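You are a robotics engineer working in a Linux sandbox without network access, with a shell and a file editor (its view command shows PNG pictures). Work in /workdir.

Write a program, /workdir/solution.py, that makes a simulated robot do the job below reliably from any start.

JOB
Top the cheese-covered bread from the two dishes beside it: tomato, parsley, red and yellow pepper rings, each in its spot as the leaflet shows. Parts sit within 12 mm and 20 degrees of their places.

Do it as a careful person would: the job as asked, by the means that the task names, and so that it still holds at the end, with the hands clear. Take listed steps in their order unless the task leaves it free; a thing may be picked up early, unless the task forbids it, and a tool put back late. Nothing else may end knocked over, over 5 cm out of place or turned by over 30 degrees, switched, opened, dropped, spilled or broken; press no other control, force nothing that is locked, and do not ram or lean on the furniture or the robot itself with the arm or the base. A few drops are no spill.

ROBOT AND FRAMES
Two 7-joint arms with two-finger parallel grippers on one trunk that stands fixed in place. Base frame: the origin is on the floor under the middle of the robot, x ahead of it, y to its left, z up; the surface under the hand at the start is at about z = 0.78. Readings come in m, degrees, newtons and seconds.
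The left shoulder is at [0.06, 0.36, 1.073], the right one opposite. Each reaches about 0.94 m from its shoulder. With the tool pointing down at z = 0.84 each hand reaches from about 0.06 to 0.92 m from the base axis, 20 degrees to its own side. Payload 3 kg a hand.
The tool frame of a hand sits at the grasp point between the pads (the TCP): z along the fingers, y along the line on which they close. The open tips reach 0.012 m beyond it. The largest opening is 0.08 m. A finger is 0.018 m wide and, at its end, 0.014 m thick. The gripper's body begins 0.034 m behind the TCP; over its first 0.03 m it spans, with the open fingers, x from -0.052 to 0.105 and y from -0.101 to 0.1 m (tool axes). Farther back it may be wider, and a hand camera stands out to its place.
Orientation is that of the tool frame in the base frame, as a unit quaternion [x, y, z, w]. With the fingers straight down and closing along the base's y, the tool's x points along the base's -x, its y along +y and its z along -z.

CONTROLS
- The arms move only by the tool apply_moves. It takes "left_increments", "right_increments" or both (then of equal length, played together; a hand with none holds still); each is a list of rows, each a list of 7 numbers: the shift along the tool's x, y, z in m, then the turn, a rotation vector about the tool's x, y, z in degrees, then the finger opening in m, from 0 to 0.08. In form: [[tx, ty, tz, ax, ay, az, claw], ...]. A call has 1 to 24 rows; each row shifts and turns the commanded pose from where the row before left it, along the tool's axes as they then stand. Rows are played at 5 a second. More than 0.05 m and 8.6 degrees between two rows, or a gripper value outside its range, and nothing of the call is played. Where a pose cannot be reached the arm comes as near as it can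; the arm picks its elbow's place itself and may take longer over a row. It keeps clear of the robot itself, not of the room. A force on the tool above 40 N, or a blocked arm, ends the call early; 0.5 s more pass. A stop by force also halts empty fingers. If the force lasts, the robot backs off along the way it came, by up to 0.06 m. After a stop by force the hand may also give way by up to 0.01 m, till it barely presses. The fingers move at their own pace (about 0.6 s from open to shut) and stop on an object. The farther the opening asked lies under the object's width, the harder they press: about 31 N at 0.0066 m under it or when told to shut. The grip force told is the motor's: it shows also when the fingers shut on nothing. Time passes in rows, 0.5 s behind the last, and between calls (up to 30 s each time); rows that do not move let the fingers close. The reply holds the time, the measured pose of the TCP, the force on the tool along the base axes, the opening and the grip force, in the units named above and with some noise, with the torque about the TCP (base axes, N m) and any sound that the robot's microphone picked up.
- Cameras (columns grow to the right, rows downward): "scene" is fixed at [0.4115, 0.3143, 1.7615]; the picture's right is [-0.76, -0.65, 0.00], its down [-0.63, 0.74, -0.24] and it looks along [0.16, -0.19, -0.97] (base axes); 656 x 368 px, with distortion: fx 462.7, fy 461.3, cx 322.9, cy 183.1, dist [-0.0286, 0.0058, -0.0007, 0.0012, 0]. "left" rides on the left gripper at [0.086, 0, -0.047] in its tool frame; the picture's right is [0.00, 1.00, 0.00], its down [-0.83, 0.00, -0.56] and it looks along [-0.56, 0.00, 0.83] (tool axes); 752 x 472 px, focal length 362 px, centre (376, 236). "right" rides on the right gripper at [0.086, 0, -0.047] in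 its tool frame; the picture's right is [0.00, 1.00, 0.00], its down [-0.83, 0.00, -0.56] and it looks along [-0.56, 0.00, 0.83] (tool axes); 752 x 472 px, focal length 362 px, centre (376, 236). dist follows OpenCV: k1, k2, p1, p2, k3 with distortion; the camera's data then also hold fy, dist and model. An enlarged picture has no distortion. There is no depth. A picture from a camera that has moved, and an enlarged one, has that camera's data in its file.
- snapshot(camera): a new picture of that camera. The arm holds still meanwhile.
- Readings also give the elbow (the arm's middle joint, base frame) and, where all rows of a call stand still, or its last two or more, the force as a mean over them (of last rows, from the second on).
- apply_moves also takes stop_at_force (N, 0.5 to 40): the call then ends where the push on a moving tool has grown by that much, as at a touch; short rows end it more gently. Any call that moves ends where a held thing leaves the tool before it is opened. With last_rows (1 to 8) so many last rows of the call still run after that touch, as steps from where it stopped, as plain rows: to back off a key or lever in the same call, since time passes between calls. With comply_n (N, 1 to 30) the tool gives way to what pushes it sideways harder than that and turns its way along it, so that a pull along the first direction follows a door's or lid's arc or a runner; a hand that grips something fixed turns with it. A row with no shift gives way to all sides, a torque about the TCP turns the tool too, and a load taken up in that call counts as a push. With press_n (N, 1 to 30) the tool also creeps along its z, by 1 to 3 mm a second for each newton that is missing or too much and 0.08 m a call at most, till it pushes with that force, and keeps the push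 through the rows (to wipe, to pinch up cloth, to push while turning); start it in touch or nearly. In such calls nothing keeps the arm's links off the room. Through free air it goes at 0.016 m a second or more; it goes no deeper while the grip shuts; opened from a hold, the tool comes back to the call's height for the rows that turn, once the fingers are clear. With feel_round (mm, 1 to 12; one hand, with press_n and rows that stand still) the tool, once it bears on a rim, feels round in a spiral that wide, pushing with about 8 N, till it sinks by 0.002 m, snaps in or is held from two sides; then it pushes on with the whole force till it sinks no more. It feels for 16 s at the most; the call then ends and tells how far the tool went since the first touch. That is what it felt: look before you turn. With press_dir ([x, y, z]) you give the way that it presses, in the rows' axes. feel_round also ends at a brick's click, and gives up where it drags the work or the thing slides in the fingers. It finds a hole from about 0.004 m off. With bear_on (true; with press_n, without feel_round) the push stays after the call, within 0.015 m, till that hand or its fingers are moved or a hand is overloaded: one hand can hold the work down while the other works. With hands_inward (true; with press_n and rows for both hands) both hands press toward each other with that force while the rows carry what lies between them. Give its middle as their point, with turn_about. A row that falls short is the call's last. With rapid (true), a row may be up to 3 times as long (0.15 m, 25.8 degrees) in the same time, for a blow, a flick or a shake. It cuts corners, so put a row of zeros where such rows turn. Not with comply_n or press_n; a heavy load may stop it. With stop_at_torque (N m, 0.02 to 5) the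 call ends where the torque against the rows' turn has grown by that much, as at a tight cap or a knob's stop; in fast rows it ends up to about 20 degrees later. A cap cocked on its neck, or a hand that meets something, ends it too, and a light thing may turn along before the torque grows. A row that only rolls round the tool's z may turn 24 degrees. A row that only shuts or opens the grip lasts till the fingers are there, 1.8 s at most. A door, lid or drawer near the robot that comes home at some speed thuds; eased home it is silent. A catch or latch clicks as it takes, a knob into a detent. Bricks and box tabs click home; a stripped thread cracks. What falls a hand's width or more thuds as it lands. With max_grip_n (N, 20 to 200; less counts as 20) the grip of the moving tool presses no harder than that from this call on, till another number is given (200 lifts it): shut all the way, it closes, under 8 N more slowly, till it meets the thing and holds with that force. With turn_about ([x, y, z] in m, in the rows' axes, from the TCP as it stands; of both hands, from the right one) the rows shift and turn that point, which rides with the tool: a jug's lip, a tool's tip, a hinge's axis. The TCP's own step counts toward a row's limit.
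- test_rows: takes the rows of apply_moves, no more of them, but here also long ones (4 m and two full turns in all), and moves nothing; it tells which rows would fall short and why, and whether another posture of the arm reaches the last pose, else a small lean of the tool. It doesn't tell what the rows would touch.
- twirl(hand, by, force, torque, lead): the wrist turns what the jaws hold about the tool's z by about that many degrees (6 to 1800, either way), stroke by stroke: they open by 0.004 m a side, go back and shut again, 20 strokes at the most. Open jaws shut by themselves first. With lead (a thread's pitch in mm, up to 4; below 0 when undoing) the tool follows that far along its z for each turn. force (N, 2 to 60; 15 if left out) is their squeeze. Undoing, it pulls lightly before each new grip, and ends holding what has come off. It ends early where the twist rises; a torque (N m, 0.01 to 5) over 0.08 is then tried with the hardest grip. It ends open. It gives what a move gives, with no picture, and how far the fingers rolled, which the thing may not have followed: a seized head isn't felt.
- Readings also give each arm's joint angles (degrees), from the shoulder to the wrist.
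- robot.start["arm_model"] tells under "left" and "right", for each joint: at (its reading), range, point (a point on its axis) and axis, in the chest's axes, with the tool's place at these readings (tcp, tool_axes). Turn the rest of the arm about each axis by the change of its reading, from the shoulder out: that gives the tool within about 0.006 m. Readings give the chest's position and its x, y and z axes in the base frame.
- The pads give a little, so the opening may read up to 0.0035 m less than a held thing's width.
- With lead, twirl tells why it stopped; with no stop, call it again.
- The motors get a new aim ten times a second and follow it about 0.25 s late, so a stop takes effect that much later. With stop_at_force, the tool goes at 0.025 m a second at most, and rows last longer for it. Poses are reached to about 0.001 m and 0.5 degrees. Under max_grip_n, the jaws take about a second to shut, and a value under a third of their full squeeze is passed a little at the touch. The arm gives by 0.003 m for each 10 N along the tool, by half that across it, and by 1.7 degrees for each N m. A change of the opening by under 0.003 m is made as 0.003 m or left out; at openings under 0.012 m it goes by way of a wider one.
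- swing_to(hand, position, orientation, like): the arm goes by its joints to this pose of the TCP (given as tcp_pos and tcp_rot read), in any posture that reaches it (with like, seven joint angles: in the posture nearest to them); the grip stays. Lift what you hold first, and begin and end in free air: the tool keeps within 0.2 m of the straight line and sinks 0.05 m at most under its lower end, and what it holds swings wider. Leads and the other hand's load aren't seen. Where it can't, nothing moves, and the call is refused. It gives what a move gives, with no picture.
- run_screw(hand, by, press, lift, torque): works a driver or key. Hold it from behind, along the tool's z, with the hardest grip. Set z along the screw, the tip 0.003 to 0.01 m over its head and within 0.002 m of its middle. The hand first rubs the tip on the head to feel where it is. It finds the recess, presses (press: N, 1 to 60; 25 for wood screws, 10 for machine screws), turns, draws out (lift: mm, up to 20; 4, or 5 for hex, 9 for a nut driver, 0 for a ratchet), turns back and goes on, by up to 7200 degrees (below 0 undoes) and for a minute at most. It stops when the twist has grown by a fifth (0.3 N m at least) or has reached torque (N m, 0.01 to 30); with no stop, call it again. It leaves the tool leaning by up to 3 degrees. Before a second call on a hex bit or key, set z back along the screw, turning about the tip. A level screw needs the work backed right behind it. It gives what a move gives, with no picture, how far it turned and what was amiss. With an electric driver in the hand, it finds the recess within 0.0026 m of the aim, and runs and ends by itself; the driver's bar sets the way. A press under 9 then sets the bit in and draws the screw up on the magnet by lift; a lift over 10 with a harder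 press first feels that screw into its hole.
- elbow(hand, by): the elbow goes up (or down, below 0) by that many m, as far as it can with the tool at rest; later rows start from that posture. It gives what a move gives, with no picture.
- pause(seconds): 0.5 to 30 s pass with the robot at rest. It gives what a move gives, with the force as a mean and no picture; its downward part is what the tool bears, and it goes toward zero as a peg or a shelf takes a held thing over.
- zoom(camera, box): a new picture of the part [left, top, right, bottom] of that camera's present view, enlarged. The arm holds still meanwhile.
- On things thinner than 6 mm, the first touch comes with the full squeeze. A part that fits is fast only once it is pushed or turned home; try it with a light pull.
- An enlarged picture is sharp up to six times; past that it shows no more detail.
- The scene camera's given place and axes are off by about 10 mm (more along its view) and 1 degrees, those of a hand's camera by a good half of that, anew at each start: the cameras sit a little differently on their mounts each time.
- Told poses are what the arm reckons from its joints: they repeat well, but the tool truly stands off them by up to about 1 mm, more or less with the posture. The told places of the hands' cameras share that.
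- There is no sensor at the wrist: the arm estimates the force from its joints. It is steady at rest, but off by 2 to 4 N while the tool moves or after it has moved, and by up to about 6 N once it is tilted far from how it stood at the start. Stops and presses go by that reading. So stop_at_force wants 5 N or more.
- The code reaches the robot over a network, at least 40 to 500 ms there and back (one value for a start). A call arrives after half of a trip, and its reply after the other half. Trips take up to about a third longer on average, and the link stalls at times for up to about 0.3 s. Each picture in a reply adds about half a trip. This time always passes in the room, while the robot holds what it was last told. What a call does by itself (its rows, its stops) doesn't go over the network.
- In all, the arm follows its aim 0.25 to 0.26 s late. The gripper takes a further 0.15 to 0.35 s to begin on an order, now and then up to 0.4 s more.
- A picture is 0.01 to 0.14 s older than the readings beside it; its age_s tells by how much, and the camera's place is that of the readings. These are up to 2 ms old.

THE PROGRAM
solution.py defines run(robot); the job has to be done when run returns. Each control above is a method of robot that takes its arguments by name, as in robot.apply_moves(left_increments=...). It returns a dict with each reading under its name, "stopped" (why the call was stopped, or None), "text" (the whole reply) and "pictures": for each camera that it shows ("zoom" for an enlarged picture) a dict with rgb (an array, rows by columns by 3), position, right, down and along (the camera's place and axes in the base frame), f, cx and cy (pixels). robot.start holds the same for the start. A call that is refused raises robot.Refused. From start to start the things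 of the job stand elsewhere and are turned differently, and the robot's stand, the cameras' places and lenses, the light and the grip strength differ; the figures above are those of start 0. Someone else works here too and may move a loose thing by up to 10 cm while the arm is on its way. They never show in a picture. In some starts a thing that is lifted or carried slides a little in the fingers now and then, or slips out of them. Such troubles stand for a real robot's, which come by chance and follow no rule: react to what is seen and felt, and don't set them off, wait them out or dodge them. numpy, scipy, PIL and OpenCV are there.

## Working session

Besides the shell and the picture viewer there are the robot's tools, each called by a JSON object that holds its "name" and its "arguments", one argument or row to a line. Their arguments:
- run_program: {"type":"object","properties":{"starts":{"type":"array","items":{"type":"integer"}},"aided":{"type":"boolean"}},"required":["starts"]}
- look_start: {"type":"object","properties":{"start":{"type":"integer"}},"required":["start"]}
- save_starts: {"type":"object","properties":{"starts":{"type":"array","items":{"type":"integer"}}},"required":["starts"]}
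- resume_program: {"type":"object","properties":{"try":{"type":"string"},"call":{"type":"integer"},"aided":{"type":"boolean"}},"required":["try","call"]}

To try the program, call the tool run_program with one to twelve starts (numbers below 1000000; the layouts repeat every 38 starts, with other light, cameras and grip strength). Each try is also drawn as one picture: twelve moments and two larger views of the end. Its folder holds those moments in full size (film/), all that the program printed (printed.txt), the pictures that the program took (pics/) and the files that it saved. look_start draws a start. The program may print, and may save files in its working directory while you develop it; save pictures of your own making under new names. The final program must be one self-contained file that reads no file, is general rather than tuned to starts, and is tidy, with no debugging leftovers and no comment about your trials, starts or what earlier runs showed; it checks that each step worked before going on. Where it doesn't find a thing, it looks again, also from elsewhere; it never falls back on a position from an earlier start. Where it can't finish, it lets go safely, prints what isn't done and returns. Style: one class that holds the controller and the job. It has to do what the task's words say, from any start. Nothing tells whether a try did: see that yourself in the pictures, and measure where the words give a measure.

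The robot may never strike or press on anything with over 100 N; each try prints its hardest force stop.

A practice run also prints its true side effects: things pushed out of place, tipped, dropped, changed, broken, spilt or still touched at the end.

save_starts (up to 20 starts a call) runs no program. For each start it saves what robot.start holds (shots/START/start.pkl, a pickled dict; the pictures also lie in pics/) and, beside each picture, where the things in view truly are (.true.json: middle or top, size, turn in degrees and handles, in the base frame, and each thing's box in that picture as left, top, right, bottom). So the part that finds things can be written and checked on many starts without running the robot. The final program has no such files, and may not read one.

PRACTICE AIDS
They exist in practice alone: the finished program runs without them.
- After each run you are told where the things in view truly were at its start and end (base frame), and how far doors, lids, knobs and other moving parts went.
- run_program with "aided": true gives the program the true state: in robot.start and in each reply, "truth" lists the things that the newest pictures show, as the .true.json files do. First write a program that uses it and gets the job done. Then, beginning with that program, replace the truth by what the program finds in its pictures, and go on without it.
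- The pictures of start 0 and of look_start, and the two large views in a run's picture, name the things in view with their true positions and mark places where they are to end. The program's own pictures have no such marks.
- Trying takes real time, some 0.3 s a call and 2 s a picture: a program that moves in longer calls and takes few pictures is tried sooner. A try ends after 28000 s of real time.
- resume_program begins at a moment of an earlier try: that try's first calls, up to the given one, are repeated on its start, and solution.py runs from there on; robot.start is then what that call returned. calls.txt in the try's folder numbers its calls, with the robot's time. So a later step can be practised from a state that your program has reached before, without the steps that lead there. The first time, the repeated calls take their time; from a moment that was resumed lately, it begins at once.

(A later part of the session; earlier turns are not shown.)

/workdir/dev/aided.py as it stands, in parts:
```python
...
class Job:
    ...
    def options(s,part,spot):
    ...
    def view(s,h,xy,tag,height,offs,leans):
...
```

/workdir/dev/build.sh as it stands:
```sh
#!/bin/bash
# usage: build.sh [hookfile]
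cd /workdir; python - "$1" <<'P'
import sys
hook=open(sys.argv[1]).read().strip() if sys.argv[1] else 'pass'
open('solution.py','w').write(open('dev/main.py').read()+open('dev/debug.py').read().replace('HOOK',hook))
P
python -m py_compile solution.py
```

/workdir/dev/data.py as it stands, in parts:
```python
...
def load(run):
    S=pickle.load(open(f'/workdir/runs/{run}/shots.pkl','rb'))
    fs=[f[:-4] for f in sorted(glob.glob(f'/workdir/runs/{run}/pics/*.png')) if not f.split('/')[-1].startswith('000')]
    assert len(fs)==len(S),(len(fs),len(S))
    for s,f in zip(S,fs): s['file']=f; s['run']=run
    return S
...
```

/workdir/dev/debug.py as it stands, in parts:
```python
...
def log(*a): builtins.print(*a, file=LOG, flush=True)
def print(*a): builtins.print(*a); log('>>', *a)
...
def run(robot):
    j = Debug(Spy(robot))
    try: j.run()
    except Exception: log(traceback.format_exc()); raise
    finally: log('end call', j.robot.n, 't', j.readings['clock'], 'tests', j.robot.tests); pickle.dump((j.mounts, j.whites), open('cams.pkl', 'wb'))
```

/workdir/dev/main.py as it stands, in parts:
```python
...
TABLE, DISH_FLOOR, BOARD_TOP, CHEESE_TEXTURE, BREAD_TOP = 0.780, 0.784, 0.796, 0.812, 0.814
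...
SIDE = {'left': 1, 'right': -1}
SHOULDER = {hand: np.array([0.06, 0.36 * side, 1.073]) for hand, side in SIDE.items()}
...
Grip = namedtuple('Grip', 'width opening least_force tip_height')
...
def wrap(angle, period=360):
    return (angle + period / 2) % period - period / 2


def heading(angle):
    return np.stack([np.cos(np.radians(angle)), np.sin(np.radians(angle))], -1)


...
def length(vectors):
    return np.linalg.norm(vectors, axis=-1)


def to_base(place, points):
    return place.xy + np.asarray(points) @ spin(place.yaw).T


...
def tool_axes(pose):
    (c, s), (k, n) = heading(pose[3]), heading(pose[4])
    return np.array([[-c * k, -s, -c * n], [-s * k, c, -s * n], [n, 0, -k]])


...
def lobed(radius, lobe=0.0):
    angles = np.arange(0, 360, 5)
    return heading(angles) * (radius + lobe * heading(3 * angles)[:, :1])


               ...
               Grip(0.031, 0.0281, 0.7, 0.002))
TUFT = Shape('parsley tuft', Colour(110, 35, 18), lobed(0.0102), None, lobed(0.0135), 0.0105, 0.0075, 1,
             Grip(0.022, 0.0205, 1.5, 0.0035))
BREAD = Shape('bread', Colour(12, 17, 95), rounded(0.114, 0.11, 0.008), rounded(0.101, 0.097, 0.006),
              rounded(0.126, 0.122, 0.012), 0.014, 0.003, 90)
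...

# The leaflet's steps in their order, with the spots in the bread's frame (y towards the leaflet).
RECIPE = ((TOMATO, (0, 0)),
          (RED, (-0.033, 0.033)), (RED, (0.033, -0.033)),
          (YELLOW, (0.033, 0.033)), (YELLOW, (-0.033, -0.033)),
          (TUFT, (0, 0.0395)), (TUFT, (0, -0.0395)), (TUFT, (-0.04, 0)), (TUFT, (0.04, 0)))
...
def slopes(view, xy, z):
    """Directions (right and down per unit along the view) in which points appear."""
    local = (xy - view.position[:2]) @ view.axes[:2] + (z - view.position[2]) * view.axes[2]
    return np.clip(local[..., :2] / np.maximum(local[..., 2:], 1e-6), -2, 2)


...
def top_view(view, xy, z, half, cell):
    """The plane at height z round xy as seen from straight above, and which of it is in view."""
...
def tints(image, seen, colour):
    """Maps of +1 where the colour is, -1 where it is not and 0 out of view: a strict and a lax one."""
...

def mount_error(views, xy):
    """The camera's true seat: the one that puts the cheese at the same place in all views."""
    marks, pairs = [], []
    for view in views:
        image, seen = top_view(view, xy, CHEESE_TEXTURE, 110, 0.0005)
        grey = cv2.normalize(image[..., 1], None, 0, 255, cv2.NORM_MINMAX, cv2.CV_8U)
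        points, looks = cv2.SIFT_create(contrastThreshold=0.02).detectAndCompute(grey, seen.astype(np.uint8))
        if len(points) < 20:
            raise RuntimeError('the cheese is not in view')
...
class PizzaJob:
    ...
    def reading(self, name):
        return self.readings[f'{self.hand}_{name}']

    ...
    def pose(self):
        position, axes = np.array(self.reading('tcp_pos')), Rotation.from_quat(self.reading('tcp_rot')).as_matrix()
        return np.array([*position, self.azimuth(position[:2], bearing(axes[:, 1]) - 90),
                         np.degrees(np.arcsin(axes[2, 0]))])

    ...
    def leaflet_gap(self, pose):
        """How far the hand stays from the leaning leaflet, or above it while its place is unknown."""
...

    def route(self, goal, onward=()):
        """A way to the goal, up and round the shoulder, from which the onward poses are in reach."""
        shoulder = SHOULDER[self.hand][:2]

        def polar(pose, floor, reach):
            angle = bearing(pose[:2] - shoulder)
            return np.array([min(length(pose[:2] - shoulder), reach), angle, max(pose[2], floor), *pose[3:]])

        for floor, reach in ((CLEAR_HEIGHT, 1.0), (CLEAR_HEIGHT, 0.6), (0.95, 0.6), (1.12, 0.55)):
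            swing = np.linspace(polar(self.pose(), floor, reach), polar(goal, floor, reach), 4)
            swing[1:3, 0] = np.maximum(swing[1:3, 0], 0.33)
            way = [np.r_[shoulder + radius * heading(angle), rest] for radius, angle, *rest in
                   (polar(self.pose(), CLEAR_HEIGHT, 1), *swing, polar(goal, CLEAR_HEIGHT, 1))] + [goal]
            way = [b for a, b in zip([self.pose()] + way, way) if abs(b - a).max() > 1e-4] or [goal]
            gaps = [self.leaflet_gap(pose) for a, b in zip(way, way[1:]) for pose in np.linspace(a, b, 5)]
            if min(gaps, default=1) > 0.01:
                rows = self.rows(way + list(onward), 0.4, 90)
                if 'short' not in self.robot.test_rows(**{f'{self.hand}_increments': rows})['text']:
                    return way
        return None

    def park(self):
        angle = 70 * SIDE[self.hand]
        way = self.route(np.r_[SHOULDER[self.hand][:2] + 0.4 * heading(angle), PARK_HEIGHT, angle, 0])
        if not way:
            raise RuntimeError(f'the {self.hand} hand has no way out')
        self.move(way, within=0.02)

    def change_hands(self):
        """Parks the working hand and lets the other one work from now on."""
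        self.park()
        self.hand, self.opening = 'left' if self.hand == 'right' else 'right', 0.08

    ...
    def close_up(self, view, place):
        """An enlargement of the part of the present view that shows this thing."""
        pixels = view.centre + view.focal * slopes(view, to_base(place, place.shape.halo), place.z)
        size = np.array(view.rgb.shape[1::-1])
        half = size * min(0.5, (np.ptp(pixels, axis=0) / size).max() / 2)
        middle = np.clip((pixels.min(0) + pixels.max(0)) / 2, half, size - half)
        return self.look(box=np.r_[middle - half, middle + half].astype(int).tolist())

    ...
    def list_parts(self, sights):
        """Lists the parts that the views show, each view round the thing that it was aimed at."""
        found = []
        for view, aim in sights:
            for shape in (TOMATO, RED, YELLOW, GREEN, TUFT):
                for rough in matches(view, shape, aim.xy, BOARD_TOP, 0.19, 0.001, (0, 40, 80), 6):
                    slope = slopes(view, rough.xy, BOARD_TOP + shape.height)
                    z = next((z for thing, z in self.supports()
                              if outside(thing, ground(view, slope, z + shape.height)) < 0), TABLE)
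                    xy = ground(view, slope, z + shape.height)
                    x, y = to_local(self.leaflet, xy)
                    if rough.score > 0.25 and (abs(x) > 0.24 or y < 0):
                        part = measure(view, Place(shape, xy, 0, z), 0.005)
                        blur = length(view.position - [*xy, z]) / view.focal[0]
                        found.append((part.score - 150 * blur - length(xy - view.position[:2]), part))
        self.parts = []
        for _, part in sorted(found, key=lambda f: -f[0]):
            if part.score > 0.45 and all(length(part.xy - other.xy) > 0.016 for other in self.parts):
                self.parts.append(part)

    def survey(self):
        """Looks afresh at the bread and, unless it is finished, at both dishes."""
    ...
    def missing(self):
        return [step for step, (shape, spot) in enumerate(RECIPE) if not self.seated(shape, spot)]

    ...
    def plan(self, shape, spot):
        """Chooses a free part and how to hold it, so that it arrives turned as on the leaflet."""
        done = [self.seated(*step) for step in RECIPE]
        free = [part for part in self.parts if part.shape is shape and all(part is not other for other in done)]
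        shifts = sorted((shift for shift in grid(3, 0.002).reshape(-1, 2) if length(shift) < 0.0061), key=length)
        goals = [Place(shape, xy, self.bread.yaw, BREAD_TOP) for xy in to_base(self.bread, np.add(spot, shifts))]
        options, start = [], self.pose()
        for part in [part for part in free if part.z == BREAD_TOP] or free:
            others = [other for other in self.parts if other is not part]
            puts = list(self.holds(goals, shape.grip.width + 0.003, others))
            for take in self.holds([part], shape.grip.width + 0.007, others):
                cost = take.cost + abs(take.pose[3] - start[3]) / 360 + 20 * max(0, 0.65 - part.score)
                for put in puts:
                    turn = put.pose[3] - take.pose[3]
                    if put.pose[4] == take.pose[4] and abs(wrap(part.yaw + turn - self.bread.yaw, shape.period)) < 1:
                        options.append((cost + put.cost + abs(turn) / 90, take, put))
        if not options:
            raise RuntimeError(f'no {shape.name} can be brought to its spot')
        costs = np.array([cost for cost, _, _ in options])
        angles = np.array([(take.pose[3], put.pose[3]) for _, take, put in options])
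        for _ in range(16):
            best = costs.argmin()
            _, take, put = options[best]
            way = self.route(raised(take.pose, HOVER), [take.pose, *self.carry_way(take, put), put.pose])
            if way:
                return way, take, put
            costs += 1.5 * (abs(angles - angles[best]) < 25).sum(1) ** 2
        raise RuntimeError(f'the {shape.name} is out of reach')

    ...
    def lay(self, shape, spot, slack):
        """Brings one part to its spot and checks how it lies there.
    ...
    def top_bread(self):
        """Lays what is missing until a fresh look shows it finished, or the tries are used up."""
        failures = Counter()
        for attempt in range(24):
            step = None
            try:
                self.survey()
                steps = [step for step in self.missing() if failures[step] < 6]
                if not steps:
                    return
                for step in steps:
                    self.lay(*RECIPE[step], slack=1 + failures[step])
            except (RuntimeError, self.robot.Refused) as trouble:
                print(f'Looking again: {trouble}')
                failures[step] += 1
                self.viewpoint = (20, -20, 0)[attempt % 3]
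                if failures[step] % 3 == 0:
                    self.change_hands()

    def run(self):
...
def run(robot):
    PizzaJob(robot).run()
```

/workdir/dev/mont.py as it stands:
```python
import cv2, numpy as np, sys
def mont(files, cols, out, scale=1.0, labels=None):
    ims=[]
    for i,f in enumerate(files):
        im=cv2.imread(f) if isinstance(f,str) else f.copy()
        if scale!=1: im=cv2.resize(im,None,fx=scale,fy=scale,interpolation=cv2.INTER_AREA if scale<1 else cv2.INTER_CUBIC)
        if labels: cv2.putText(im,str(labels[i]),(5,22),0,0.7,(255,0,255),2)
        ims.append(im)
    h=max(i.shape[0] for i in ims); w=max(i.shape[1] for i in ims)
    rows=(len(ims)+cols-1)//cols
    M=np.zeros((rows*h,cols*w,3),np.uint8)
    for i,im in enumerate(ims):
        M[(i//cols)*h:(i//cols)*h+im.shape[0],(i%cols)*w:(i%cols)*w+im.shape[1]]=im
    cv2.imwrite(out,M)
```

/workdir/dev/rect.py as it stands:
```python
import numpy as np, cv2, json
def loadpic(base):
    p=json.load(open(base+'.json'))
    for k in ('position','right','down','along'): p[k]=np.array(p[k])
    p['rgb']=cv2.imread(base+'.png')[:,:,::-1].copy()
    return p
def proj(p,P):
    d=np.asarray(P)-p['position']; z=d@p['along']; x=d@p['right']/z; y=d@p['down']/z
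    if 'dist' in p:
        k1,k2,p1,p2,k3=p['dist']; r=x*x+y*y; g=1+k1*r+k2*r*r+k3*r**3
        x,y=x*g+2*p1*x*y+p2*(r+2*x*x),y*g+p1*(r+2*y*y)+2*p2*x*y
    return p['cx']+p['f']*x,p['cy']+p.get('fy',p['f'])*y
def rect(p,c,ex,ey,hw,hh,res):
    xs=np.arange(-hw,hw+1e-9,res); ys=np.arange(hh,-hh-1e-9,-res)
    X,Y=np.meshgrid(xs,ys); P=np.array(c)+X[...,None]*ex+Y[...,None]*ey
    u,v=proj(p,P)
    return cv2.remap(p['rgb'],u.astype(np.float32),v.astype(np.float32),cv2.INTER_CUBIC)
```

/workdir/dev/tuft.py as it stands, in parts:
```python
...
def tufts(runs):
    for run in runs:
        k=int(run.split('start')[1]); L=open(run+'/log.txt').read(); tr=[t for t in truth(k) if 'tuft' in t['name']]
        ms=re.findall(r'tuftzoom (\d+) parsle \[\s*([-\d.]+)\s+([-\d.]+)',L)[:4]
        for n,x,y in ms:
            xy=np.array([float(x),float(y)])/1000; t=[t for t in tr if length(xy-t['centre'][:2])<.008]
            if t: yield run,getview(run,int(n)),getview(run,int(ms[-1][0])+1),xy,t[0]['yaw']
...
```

View /workdir/runs/022_start9/film.png

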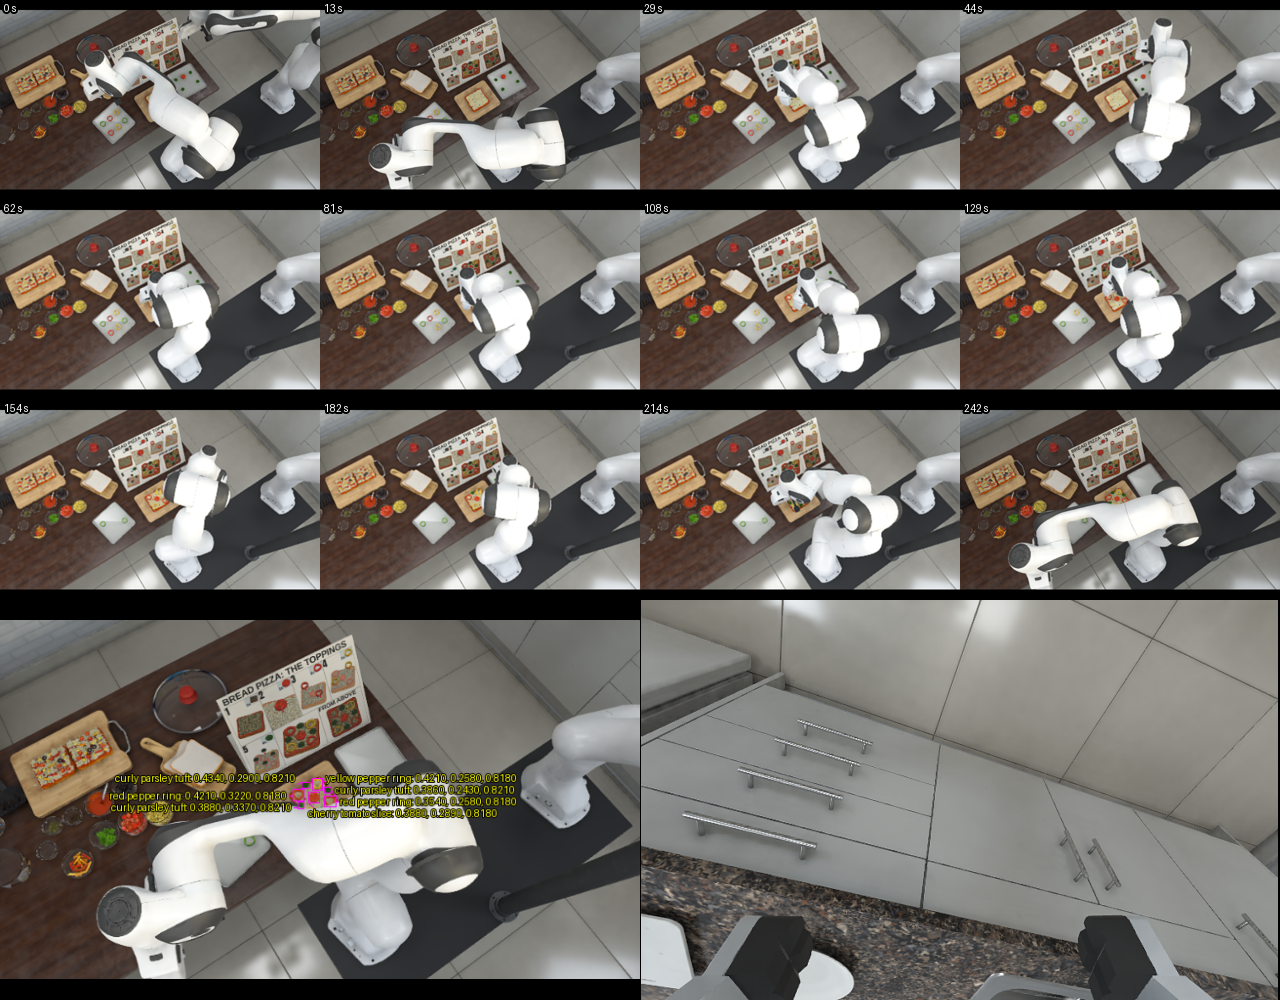

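```bash
cd /workdir; cp dev/main.py dev/main_v1.py; python - <<'E'
s=open('dev/main.py').read()
def rep(a,b):
    global s
    assert s.count(a)==1,(s.count(a),a)
    s=s.replace(a,b)
rep("""lobed(0.0135), 0.0105, 0.0075, 1,
             Grip(0.022, 0.0205, 1.5, 0.0035))
""","""lobed(0.0135), 0.0105, 0.0075, 360,
             Grip(0.022, 0.0205, 1.5, 0.0035))
""")
rep("""# The leaflet's steps in their order""","""# How far the leaves of a tuft stand out, from 0 to 9, every 5 degrees round it as the leaflet draws it.
LEAVES = [int(digit) for digit in 'DIGITS']

# The leaflet's steps in their order""")
rep("""def mount_error(views, xy):""",'''def leaf_turn(view, tuft):
    """The turn of a tuft, from its ragged outline as seen from nearly straight above."""
    green = next(tints(*top_view(view, tuft.xy, tuft.z + 0.006, 70, 0.0002), TUFT.colour))
    reach = cv2.warpPolar(green, (70, 360), (70, 70), 70, cv2.INTER_LINEAR).sum(1)
    waves = np.fft.rfft(LEAVES).conj() * np.fft.rfft(reach)[:len(LEAVES) // 2 + 1]
    waves[:3] *= (0, 0, 0.25)  # Size, offset and a slanted view make the longest waves.
    return np.fft.irfft(waves, 360).argmax()


def mount_error(views, xy):''')
rep("""            if part.score > 0.45 and all(length(part.xy - other.xy) > 0.016 for other in self.parts):
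""","""            if part.score > 0.45 and all(length(part.xy - other.xy) > 0.016 for other in self.parts):
""")
rep("""                        blur = length(view.position""","""                        if shape is TUFT:
                            part = part._replace(yaw=leaf_turn(view, part))
                        blur = length(view.position""")
rep("""        pixels = view.centre + view.focal * slopes(view, to_base(place, place.shape.halo), place.z)
""","""        rim = to_base(place, place.shape.halo)
        pixels = view.centre + view.focal * np.vstack([slopes(view, rim, place.z + up) for up in (0, 0.03)])
""")
rep("""                    turn = put.pose[3] - take.pose[3]
                    if put.pose[4] == take.pose[4] and abs(wrap(part.yaw + turn - self.bread.yaw, shape.period)) < 1:
                        options.append((cost + put.cost + abs(turn) / 90, take, put))
""","""                    turn = put.pose[3] - take.pose[3]
                    askew = abs(wrap(part.yaw + turn - self.bread.yaw, shape.period))
                    if put.pose[4] == take.pose[4] and askew < 50:
                        options.append((cost + put.cost + abs(turn) / 90 + askew, take, put))
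""")
rep("""            gaps = [self.leaflet_gap(pose) for a, b in zip(way, way[1:]) for pose in np.linspace(a, b, 5)]
            if min(gaps, default=1) > 0.01:
""","""            if self.passes_leaflet(way, 0.01) and self.passes_leaflet(onward, 0.002):
""")
rep("""    def route(self, goal, onward=()):""","""    def passes_leaflet(self, poses, gap):
        return all(self.leaflet_gap(pose) > gap for a, b in zip(poses, poses[1:]) for pose in np.linspace(a, b, 9))

    def route(self, goal, onward=()):""")
rep("""        angle = 70 * SIDE[self.hand]
        way = self.route(np.r_[SHOULDER[self.hand][:2] + 0.4 * heading(angle)""","""        angle = 68 * SIDE[self.hand]
        way = self.route(np.r_[SHOULDER[self.hand][:2] + 0.33 * heading(angle)""")
rep("""        failures = Counter()
        for attempt in range(24):
            step = None
            try:
                self.survey()
                steps = [step for step in self.missing() if failures[step] < 6]
                if not steps:
                    return
                for step in steps:
                    self.lay(*RECIPE[step], slack=1 + failures[step])
            except (RuntimeError, self.robot.Refused) as trouble:
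                print(f'Looking again: {trouble}')
                failures[step] += 1
                self.viewpoint = (20, -20, 0)[attempt % 3]
                if failures[step] % 3 == 0:
                    self.change_hands()
""","""        tries, failures = Counter(), Counter()
        for attempt in range(24):
            step, self.viewpoint = None, (0, 20, -20)[attempt % 3]
            try:
                self.survey()
                steps = [step for step in self.missing() if tries[step] < 7]
                if not steps:
                    return
                for step in steps:
                    tries[step] += 1
                    self.lay(*RECIPE[step], slack=tries[step])
            except (RuntimeError, self.robot.Refused) as trouble:
                print(f'Looking again: {trouble}')
                failures[step] += 1
                if failures[step] % 3 == 0:
                    self.change_hands()
""")
import subprocess
dig=subprocess.run('cd dev; cd ..; python -c "import sys; sys.path.insert(0,\'dev\'); import t16"',shell=True,capture_output=True,text=True).stdout.split()[-1]
print(dig,len(dig))
s=s.replace('DIGITS',dig)
open('dev/main.py','w').write(s)
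E
grep -n "LEAVES" dev/main.py; cat > dev/t17.py <<'E'
from rv import *
D=pickle.load(open('/tmp/tufts.pkl','rb'))
print([wrap(leaf_turn(d['view']._replace(rgb=d['view'].rgb.astype(np.float32)),d['p'])-d['yaw']).item() for d in D])
E
python dev/t17.py
```

```text
457876444433221100235664323334688778776446665333222222222334443467557975 72
115:LEAVES = [int(digit) for digit in '457876444433221100235664323334688778776446665333222222222334443467557975']
231:    waves = np.fft.rfft(LEAVES).conj() * np.fft.rfft(reach)[:len(LEAVES) // 2 + 1]
[0.0, -1.0, -1.0, 1.0, 0.0, 0.0, 0.0, 2.0, 2.0, 1.0, 0.0, 1.0, 1.0, -2.0, 0.0, 1.0, 1.0, 1.0, 0.0, 1.0, 1.0, -170.0, -1.0, 1.0, 0.0, 0.0, -1.0, -1.0, -1.0, 1.0, 0.0, 1.0, 0.0, -1.0, -1.0, 0.0, -1.0, -1.0, 0.0, 2.0, 0.0, 0.0, -1.0, 0.0, 1.0, -3.0, 0.0, 1.0, 0.0, -2.0, -1.0, 0.0, 0.0, -1.0, -2.0, 2.0, 0.0, 0.0, -2.0, -1.0, 0.0, -2.0, 0.0, 3.0, 0.0, 0.0, -1.0, 0.0, -2.0, 0.0, -1.0, 1.0, 0.0, 0.0, -2.0, 1.0, -1.0, 21.0, 3.0, 2.0]
```

```bash
cd /workdir; ls runs/022_start1/film | head -40; python - <<'E'
s=open('dev/debug.py').read()
s=s.replace("""    HOOK
""","""    low = (9, None)
    def play(s, rows, **o):
        r = super().play(rows, **o)
        if s.leaflet:
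            p = s.pose(); w = p[:3] - 0.207 * tool_axes(p)[:, 2]; e = np.array(s.reading('elbow'))
            pts = np.vstack([np.linspace(SHOULDER[s.hand], e, 8), np.linspace(e, w, 10)])
            g = np.array([[*to_base(s.leaflet, (x, 0.134 * u)), TABLE + 0.265 * u] for x in np.linspace(-.21, .21, 15) for u in np.linspace(0, 1, 8)])
            d = length(pts[:, None] - g).min()
            if d < s.low[0]: s.low = (d, s.robot.n, p, e)
        return r
    HOOK
""").replace("finally: log('end call',","finally: log('arm to leaflet', j.low); log('end call',")
open('dev/debug.py','w').write(s)
E
dev/build.sh
```

```text
00_0s.png
01_11s.png
02_33s.png
03_45s.png
04_65s.png
05_83s.png
06_100s.png
07_121s.png
08_149s.png
09_167s.png
10_198s.png
11_232s.png
```

{"name": "run_program", "arguments": {
  "starts": [7,10,11,13,14,15,16,17,24,46]
}}

```text
start 7: the program ran to its end; ended at 238 s after 173 calls; force stops 0; side effects: none; picture: runs/023_start7/film.png
truly, at the start (base frame, m): red pepper ring middle [0.76, 0.247, 0.788], turned -140.0 degrees; red pepper ring middle [0.76, 0.163, 0.788], turned 107.0 degrees; yellow pepper ring middle [0.719, 0.131, 0.788], turned 62.0 degrees; yellow pepper ring middle [0.718, 0.219, 0.788], turned -68.0 degrees; curly parsley tuft middle [0.408, -0.122, 0.791], turned -89.0 degrees; curly parsley tuft middle [0.324, -0.189, 0.791], turned -147.0 degrees; curly parsley tuft middle [0.458, -0.178, 0.791], turned -179.0 degrees; curly parsley tuft middle [0.375, -0.243, 0.791], turned 107.0 degrees; cherry tomato slice middle [0.415, -0.208, 0.788], turned -161.0 degrees; pizza leaflet middle [0.654, -0.277, 0.913], turned -134.0 degrees; green pepper ring middle [0.675, 0.186, 0.788], turned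 170.0 degrees; square pepper dish middle [0.74, 0.188, 0.785], turned -143.0 degrees; square garnish dish middle [0.391, -0.184, 0.785], turned -140.0 degrees; green pepper ring middle [0.802, 0.19, 0.788], turned 119.0 degrees; cheese-covered bread middle [0.549, 0.002, 0.805], turned -135.0 degrees; small pizza board middle [0.549, 0.002, 0.788], turned -135.0 degrees
truly, at the end (base frame, m): red pepper ring middle [0.503, 0.003, 0.818], turned -136.0 degrees; red pepper ring middle [0.595, 0.004, 0.818], turned 102.0 degrees; yellow pepper ring middle [0.55, 0.05, 0.818], turned 102.0 degrees; yellow pepper ring middle [0.549, -0.043, 0.818], turned -137.0 degrees; curly parsley tuft middle [0.583, 0.035, 0.821], turned -136.0 degrees; curly parsley tuft middle [0.581, -0.029, 0.821], turned -136.0 degrees; curly parsley tuft middle [0.518, 0.035, 0.821], turned -134.0 degrees; curly parsley tuft middle [0.517, -0.029, 0.821], turned -136.0 degrees; cherry tomato slice middle [0.551, 0.002, 0.818], turned -141.0 degrees
The bread is topped as the leaflet shows.

start 10: the program ran to its end; ended at 278 s after 175 calls; force stops 0; side effects: none; picture: runs/023_start10/film.png
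truly, at the start (base frame, m): red pepper ring middle [0.828, 0.078, 0.788], turned -142.0 degrees; red pepper ring middle [0.824, -0.006, 0.788], turned 104.0 degrees; yellow pepper ring middle [0.782, -0.036, 0.788], turned 60.0 degrees; yellow pepper ring middle [0.786, 0.052, 0.788], turned -71.0 degrees; curly parsley tuft middle [0.479, -0.245, 0.791], turned -90.0 degrees; curly parsley tuft middle [0.393, -0.311, 0.791], turned -148.0 degrees; curly parsley tuft middle [0.528, -0.302, 0.791], turned -180.0 degrees; curly parsley tuft middle [0.444, -0.366, 0.791], turned 106.0 degrees; cherry tomato slice middle [0.484, -0.332, 0.788], turned -161.0 degrees; square garnish dish middle [0.46, -0.307, 0.785], turned -141.0 degrees; pizza leaflet middle [0.738, -0.396, 0.913], turned -132.0 degrees; cheese-covered bread middle [0.62, -0.139, 0.805], turned -135.0 degrees; small pizza board middle [0.62, -0.139, 0.788], turned -135.0 degrees
truly, at the end (base frame, m): red pepper ring middle [0.666, -0.139, 0.818], turned -133.0 degrees; red pepper ring middle [0.573, -0.137, 0.818], turned 106.0 degrees; yellow pepper ring middle [0.618, -0.09, 0.818], turned 105.0 degrees; yellow pepper ring middle [0.62, -0.185, 0.818], turned -15.0 degrees; curly parsley tuft middle [0.649, -0.171, 0.821], turned -135.0 degrees; curly parsley tuft middle [0.586, -0.108, 0.821], turned -134.0 degrees; curly parsley tuft middle [0.649, -0.104, 0.821], turned -131.0 degrees; curly parsley tuft middle [0.586, -0.167, 0.821], turned -136.0 degrees; cherry tomato slice middle [0.619, -0.139, 0.818], turned -138.0 degrees
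The bread is topped as the leaflet shows.

start 11: the program ran to its end; ended at 313 s after 174 calls; force stops 0; side effects: none; picture: runs/023_start11/film.png
truly, at the start (base frame, m): red pepper ring middle [0.77, 0.121, 0.788], turned -129.0 degrees; red pepper ring middle [0.786, 0.038, 0.788], turned 117.0 degrees; yellow pepper ring middle [0.751, -0.001, 0.788], turned 73.0 degrees; yellow pepper ring middle [0.735, 0.086, 0.788], turned -58.0 degrees; curly parsley tuft middle [0.447, -0.229, 0.791], turned -79.0 degrees; curly parsley tuft middle [0.376, -0.31, 0.791], turned -137.0 degrees; curly parsley tuft middle [0.507, -0.275, 0.791], turned -169.0 degrees; curly parsley tuft middle [0.437, -0.354, 0.791], turned 117.0 degrees; cherry tomato slice middle [0.47, -0.313, 0.788], turned -150.0 degrees; pizza leaflet middle [0.692, -0.384, 0.913], turned -136.0 degrees; square garnish dish middle [0.441, -0.293, 0.785], turned -130.0 degrees; cheese-covered bread middle [0.585, -0.104, 0.805], turned -135.0 degrees; small pizza board middle [0.585, -0.104, 0.788], turned -135.0 degrees
truly, at the end (base frame, m): red pepper ring middle [0.63, -0.105, 0.818], turned -138.0 degrees; red pepper ring middle [0.538, -0.102, 0.818], turned 101.0 degrees; yellow pepper ring middle [0.586, -0.055, 0.818], turned 101.0 degrees; yellow pepper ring middle [0.586, -0.151, 0.818], turned -18.0 degrees; curly parsley tuft middle [0.552, -0.069, 0.821], turned -136.0 degrees; curly parsley tuft middle [0.616, -0.137, 0.821], turned -136.0 degrees; curly parsley tuft middle [0.618, -0.071, 0.821], turned -133.0 degrees; curly parsley tuft middle [0.553, -0.134, 0.821], turned -135.0 degrees; cherry tomato slice middle [0.586, -0.104, 0.818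], turned -138.0 degrees
The bread is topped as the leaflet shows.

start 13: the program ran to its end; ended at 283 s after 170 calls; force stops 0; side effects: none; picture: runs/023_start13/film.png
truly, at the start (base frame, m): red pepper ring middle [0.781, 0.252, 0.788], turned -143.0 degrees; red pepper ring middle [0.777, 0.168, 0.788], turned 103.0 degrees; yellow pepper ring middle [0.734, 0.138, 0.788], turned 59.0 degrees; yellow pepper ring middle [0.739, 0.227, 0.788], turned -72.0 degrees; curly parsley tuft middle [0.398, -0.1, 0.791], turned -76.0 degrees; curly parsley tuft middle [0.331, -0.184, 0.791], turned -134.0 degrees; curly parsley tuft middle [0.459, -0.143, 0.791], turned -166.0 degrees; curly parsley tuft middle [0.393, -0.225, 0.791], turned 119.0 degrees; cherry tomato slice middle [0.424, -0.182, 0.788], turned -148.0 degrees; pizza leaflet middle [0.645, -0.27, 0.913], turned -134.0 degrees; cheese-covered bread middle [0.549, 0.002, 0.805], turned -135.0 degrees; square garnish dish middle [0.395, -0.164, 0.785], turned -128.0 degrees; small pizza board middle [0.549, 0.002, 0.788], turned -135.0 degrees; green pepper ring middle [0.694, 0.196, 0.788], turned 166.0 degrees; square pepper dish middle [0.758, 0.194, 0.785], turned -146.0 degrees; green pepper ring middle [0.821, 0.193, 0.788], turned 115.0 degrees
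truly, at the end (base frame, m): red pepper ring middle [0.501, 0.002, 0.818], turned -135.0 degrees; red pepper ring middle [0.595, 0.003, 0.818], turned 103.0 degrees; yellow pepper ring middle [0.551, 0.049, 0.818], turned -13.0 degrees; yellow pepper ring middle [0.548, -0.044, 0.818], turned -140.0 degrees; curly parsley tuft middle [0.584, 0.034, 0.821], turned -135.0 degrees; curly parsley tuft middle [0.519, 0.037, 0.821], turned -136.0 degrees; curly parsley tuft middle [0.581, -0.031, 0.821], turned -135.0 degrees; curly parsley tuft middle [0.517, -0.031, 0.821], turned -137.0 degrees; cherry tomato slice middle [0.55, 0.001, 0.818], turned -139.0 degrees
The bread is topped as the leaflet shows.

start 14: the program ran to its end; ended at 548 s after 382 calls; force stops 0; side effects: none; picture: runs/023_start14/film.png
truly, at the start (base frame, m): red pepper ring middle [0.781, 0.255, 0.788], turned -139.0 degrees; red pepper ring middle [0.783, 0.171, 0.788], turned 108.0 degrees; yellow pepper ring middle [0.742, 0.138, 0.788], turned 63.0 degrees; yellow pepper ring middle [0.74, 0.227, 0.788], turned -67.0 degrees; curly parsley tuft middle [0.451, -0.068, 0.791], turned -87.0 degrees; curly parsley tuft middle [0.37, -0.138, 0.791], turned -145.0 degrees; curly parsley tuft middle [0.503, -0.122, 0.791], turned -177.0 degrees; curly parsley tuft middle [0.424, -0.19, 0.791], turned 109.0 degrees; cherry tomato slice middle [0.462, -0.154, 0.788], turned -158.0 degrees; pizza leaflet middle [0.69, -0.243, 0.913], turned -137.0 degrees; green pepper ring middle [0.698, 0.193, 0.788], turned 171.0 degrees; square pepper dish middle [0.762, 0.196, 0.785], turned -142.0 degrees; cheese-covered bread middle [0.585, 0.038, 0.805], turned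 -135.0 degrees; square garnish dish middle [0.437, -0.13, 0.785], turned -138.0 degrees; small pizza board middle [0.585, 0.038, 0.788], turned -135.0 degrees; green pepper ring middle [0.825, 0.199, 0.788], turned 120.0 degrees
truly, at the end (base frame, m): red pepper ring middle [0.537, 0.036, 0.818], turned -135.0 degrees; red pepper ring middle [0.631, 0.037, 0.818], turned 107.0 degrees; yellow pepper ring middle [0.584, 0.085, 0.818], turned -16.0 degrees; yellow pepper ring middle [0.583, -0.008, 0.818], turned -140.0 degrees; curly parsley tuft middle [0.618, 0.07, 0.821], turned -134.0 degrees; curly parsley tuft middle [0.617, 0.006, 0.821], turned -134.0 degrees; curly parsley tuft middle [0.552, 0.07, 0.821], turned -135.0 degrees; curly parsley tuft middle [0.553, 0.005, 0.821], turned -137.0 degrees; cherry tomato slice middle [0.583, 0.038, 0.818], turned -134.0 degrees
Looking again: the bread is not where it was
Looking again: the bread is not where it was
Looking again: the bread is not where it was
Looking again: no tomato slice can be brought to its spot
Looking again: no tomato slice can be brought to its spot
Looking again: no tomato slice can be brought to its spot
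Looking again: stopped in row 6 (left hand): the force on the tool changed by as much as was asked; the commanded pose now lies on the row's line, as far along as the tool got
Looking again: no yellow pepper ring can be brought to its spot
Looking again: no yellow pepper ring can be brought to its spot
Looking again: no yellow pepper ring can be brought to its spot
Not done: the yellow pepper ring at (-0.033, -0.033)

start 15: the program ran to its end; ended at 376 s after 231 calls; force stops 0; side effects: none; picture: runs/023_start15/film.png
truly, at the start (base frame, m): red pepper ring middle [0.751, 0.223, 0.788], turned -132.0 degrees; red pepper ring middle [0.763, 0.139, 0.788], turned 115.0 degrees; yellow pepper ring middle [0.727, 0.102, 0.788], turned 70.0 degrees; yellow pepper ring middle [0.714, 0.189, 0.788], turned -60.0 degrees; curly parsley tuft middle [0.392, -0.107, 0.791], turned -90.0 degrees; curly parsley tuft middle [0.307, -0.172, 0.791], turned -148.0 degrees; curly parsley tuft middle [0.441, -0.164, 0.791], turned -180.0 degrees; curly parsley tuft middle [0.358, -0.228, 0.791], turned 106.0 degrees; cherry tomato slice middle [0.398, -0.193, 0.788], turned -161.0 degrees; pizza leaflet middle [0.645, -0.256, 0.913], turned -136.0 degrees; green pepper ring middle [0.676, 0.151, 0.788], turned 178.0 degrees; cheese-covered bread middle [0.549, 0.002, 0.805], turned -135.0 degrees; square pepper dish middle [0.74, 0.161, 0.785], turned -135.0 degrees; small pizza board middle [0.549, 0.002, 0.788], turned -135.0 degrees; square garnish dish middle [0.374, -0.168, 0.785], turned -141.0 degrees; green pepper ring middle [0.801, 0.172, 0.788], turned 127.0 degrees
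truly, at the end (base frame, m): red pepper ring middle [0.502, 0.002, 0.818], turned -136.0 degrees; red pepper ring middle [0.597, 0.004, 0.818], turned 106.0 degrees; yellow pepper ring middle [0.552, 0.05, 0.818], turned 105.0 degrees; yellow pepper ring middle [0.551, -0.043, 0.818], turned -13.0 degrees; curly parsley tuft middle [0.583, 0.034, 0.821], turned -137.0 degrees; curly parsley tuft middle [0.519, 0.037, 0.821], turned -135.0 degrees; curly parsley tuft middle [0.581, -0.029, 0.821], turned -135.0 degrees; curly parsley tuft middle [0.517, -0.03, 0.821], turned -135.0 degrees; cherry tomato slice middle [0.55, 0.004, 0.818], turned -134.0 degrees
Looking again: the bread is not where it was
Looking again: the bread is not where it was
The bread is topped as the leaflet shows.

start 16: the program ran to its end; ended at 270 s after 169 calls; force stops 0; side effects: none; picture: runs/023_start16/film.png
truly, at the start (base frame, m): red pepper ring middle [0.756, 0.277, 0.788], turned -111.0 degrees; red pepper ring middle [0.797, 0.203, 0.788], turned 135.0 degrees; yellow pepper ring middle [0.776, 0.156, 0.788], turned 91.0 degrees; yellow pepper ring middle [0.734, 0.233, 0.788], turned -40.0 degrees; curly parsley tuft middle [0.421, -0.049, 0.791], turned -82.0 degrees; curly parsley tuft middle [0.346, -0.126, 0.791], turned -140.0 degrees; curly parsley tuft middle [0.478, -0.098, 0.791], turned -172.0 degrees; curly parsley tuft middle [0.404, -0.173, 0.791], turned 114.0 degrees; cherry tomato slice middle [0.44, -0.134, 0.788], turned -153.0 degrees; pizza leaflet middle [0.655, -0.229, 0.913], turned -134.0 degrees; square garnish dish middle [0.412, -0.112, 0.785], turned -133.0 degrees; green pepper ring middle [0.712, 0.183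, 0.788], turned -162.0 degrees; cheese-covered bread middle [0.585, 0.038, 0.805], turned -135.0 degrees; small pizza board middle [0.585, 0.038, 0.788], turned -135.0 degrees; square pepper dish middle [0.767, 0.216, 0.785], turned -114.0 degrees; green pepper ring middle [0.821, 0.248, 0.788], turned 147.0 degrees
truly, at the end (base frame, m): red pepper ring middle [0.632, 0.036, 0.818], turned -135.0 degrees; red pepper ring middle [0.538, 0.04, 0.818], turned 103.0 degrees; yellow pepper ring middle [0.585, -0.008, 0.818], turned 103.0 degrees; yellow pepper ring middle [0.588, 0.085, 0.818], turned -16.0 degrees; curly parsley tuft middle [0.619, 0.07, 0.821], turned -136.0 degrees; curly parsley tuft middle [0.554, 0.071, 0.821], turned -136.0 degrees; curly parsley tuft middle [0.615, 0.004, 0.821], turned -135.0 degrees; curly parsley tuft middle [0.554, 0.005, 0.821], turned -145.0 degrees; cherry tomato slice middle [0.586, 0.037, 0.818], turned -139.0 degrees
The bread is topped as the leaflet shows.

start 17: the program ran to its end; ended at 262 s after 173 calls; force stops 0; side effects: none; picture: runs/023_start17/film.png
truly, at the start (base frame, m): red pepper ring middle [0.762, 0.08, 0.788], turned -148.0 degrees; red pepper ring middle [0.751, -0.004, 0.788], turned 99.0 degrees; yellow pepper ring middle [0.706, -0.029, 0.788], turned 54.0 degrees; yellow pepper ring middle [0.718, 0.058, 0.788], turned -77.0 degrees; curly parsley tuft middle [0.421, -0.247, 0.791], turned -88.0 degrees; curly parsley tuft middle [0.338, -0.316, 0.791], turned -146.0 degrees; curly parsley tuft middle [0.472, -0.302, 0.791], turned -178.0 degrees; curly parsley tuft middle [0.391, -0.369, 0.791], turned 108.0 degrees; cherry tomato slice middle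 [0.43, -0.333, 0.788], turned -159.0 degrees; pizza leaflet middle [0.652, -0.425, 0.913], turned -133.0 degrees; square garnish dish middle [0.405, -0.309, 0.785], turned -139.0 degrees; cheese-covered bread middle [0.549, -0.139, 0.805], turned -135.0 degrees; small pizza board middle [0.549, -0.139, 0.788], turned -135.0 degrees
truly, at the end (base frame, m): red pepper ring middle [0.595, -0.139, 0.818], turned -135.0 degrees; red pepper ring middle [0.504, -0.139, 0.818], turned 104.0 degrees; yellow pepper ring middle [0.552, -0.092, 0.818], turned -17.0 degrees; yellow pepper ring middle [0.55, -0.184, 0.818], turned -135.0 degrees; curly parsley tuft middle [0.517, -0.107, 0.821], turned -134.0 degrees; curly parsley tuft middle [0.582, -0.17, 0.821], turned -134.0 degrees; curly parsley tuft middle [0.583, -0.105, 0.821], turned -133.0 degrees; curly parsley tuft middle [0.518, -0.173, 0.821], turned -135.0 degrees; cherry tomato slice middle [0.55, -0.138, 0.818], turned -137.0 degrees
The bread is topped as the leaflet shows.

start 24: the program ran to its end; ended at 232 s after 173 calls; force stops 0; side effects: none; picture: runs/023_start24/film.png
truly, at the start (base frame, m): red pepper ring middle [0.399, 0.598, 0.788], turned -87.0 degrees; red pepper ring middle [0.466, 0.548, 0.788], turned 160.0 degrees; yellow pepper ring middle [0.467, 0.496, 0.788], turned 115.0 degrees; yellow pepper ring middle [0.396, 0.549, 0.788], turned -16.0 degrees; curly parsley tuft middle [0.385, 0.112, 0.791], turned -41.0 degrees; curly parsley tuft middle [0.378, 0.005, 0.791], turned -100.0 degrees; curly parsley tuft middle [0.46, 0.111, 0.791], turned -131.0 degrees; curly parsley tuft middle [0.452, 0.006, 0.791], turned 154.0 degrees; cherry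 tomato slice middle [0.454, 0.059, 0.788], turned -113.0 degrees; green pepper ring middle [0.396, 0.494, 0.788], turned -137.0 degrees; cheese-covered bread middle [0.437, 0.29, 0.805], turned -90.0 degrees; small pizza board middle [0.437, 0.29, 0.788], turned -90.0 degrees; square pepper dish middle [0.434, 0.547, 0.785], turned -90.0 degrees; green pepper ring middle [0.47, 0.598, 0.788], turned 172.0 degrees; square garnish dish middle [0.419, 0.058, 0.785], turned -93.0 degrees; pizza leaflet middle [0.701, 0.172, 0.913], turned -87.0 degrees
truly, at the end (base frame, m): red pepper ring middle [0.47, 0.32, 0.818], turned -90.0 degrees; red pepper ring middle [0.401, 0.26, 0.818], turned 153.0 degrees; yellow pepper ring middle [0.403, 0.325, 0.818], turned 148.0 degrees; yellow pepper ring middle [0.468, 0.256, 0.818], turned -84.0 degrees; curly parsley tuft middle [0.391, 0.293, 0.821], turned -92.0 degrees; curly parsley tuft middle [0.482, 0.29, 0.821], turned -90.0 degrees; curly parsley tuft middle [0.437, 0.336, 0.821], turned -89.0 degrees; curly parsley tuft middle [0.437, 0.245, 0.821], turned -90.0 degrees; cherry tomato slice middle [0.437, 0.291, 0.818], turned -96.0 degrees
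The bread is topped as the leaflet shows.

start 46: the program ran to its end; ended at 233 s after 174 calls; force stops 0; side effects: none; picture: runs/023_start46/film.png
truly, at the start (base frame, m): red pepper ring middle [0.304, 0.699, 0.788], turned -94.0 degrees; red pepper ring middle [0.364, 0.641, 0.788], turned 152.0 degrees; yellow pepper ring middle [0.358, 0.589, 0.788], turned 108.0 degrees; yellow pepper ring middle [0.295, 0.651, 0.788], turned -23.0 degrees; curly parsley tuft middle [0.287, 0.203, 0.791], turned -44.0 degrees; curly parsley tuft middle [0.276, 0.096, 0.791], turned -102.0 degrees; curly parsley tuft middle [0.362, 0.199, 0.791], turned -134.0 degrees; curly parsley tuft middle [0.351, 0.095, 0.791], turned 152.0 degrees; cherry tomato slice middle [0.354, 0.147, 0.788], turned -115.0 degrees; cheese-covered bread middle [0.337, 0.39, 0.805], turned -90.0 degrees; small pizza board middle [0.337, 0.39, 0.788], turned -90.0 degrees; square garnish dish middle [0.319, 0.147, 0.785], turned -95.0 degrees; green pepper ring middle [0.288, 0.597, 0.788], turned -145.0 degrees; pizza leaflet middle [0.59, 0.294, 0.913], turned -91.0 degrees; square pepper dish middle [0.332, 0.644, 0.785], turned -97.0 degrees; green pepper ring middle [0.374, 0.691, 0.788], turned 164.0 degrees
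truly, at the end (base frame, m): red pepper ring middle [0.304, 0.357, 0.818], turned -88.0 degrees; red pepper ring middle [0.37, 0.424, 0.818], turned 150.0 degrees; yellow pepper ring middle [0.305, 0.425, 0.818], turned 29.0 degrees; yellow pepper ring middle [0.37, 0.357, 0.818], turned -93.0 degrees; curly parsley tuft middle [0.337, 0.345, 0.821], turned -91.0 degrees; curly parsley tuft middle [0.383, 0.39, 0.821], turned -89.0 degrees; curly parsley tuft middle [0.291, 0.391, 0.821], turned -90.0 degrees; curly parsley tuft middle [0.339, 0.436, 0.821], turned -91.0 degrees; cherry tomato slice middle [0.338, 0.391, 0.818], turned -93.0 degrees; green pepper ring middle [0.288, 0.597, 0.788], turned -145.0 degrees; square pepper dish middle [0.332, 0.644, 0.785], turned -97.0 degrees; green pepper ring middle [0.374, 0.691, 0.788], turned 164.0 degrees
The bread is topped as the leaflet shows.
```

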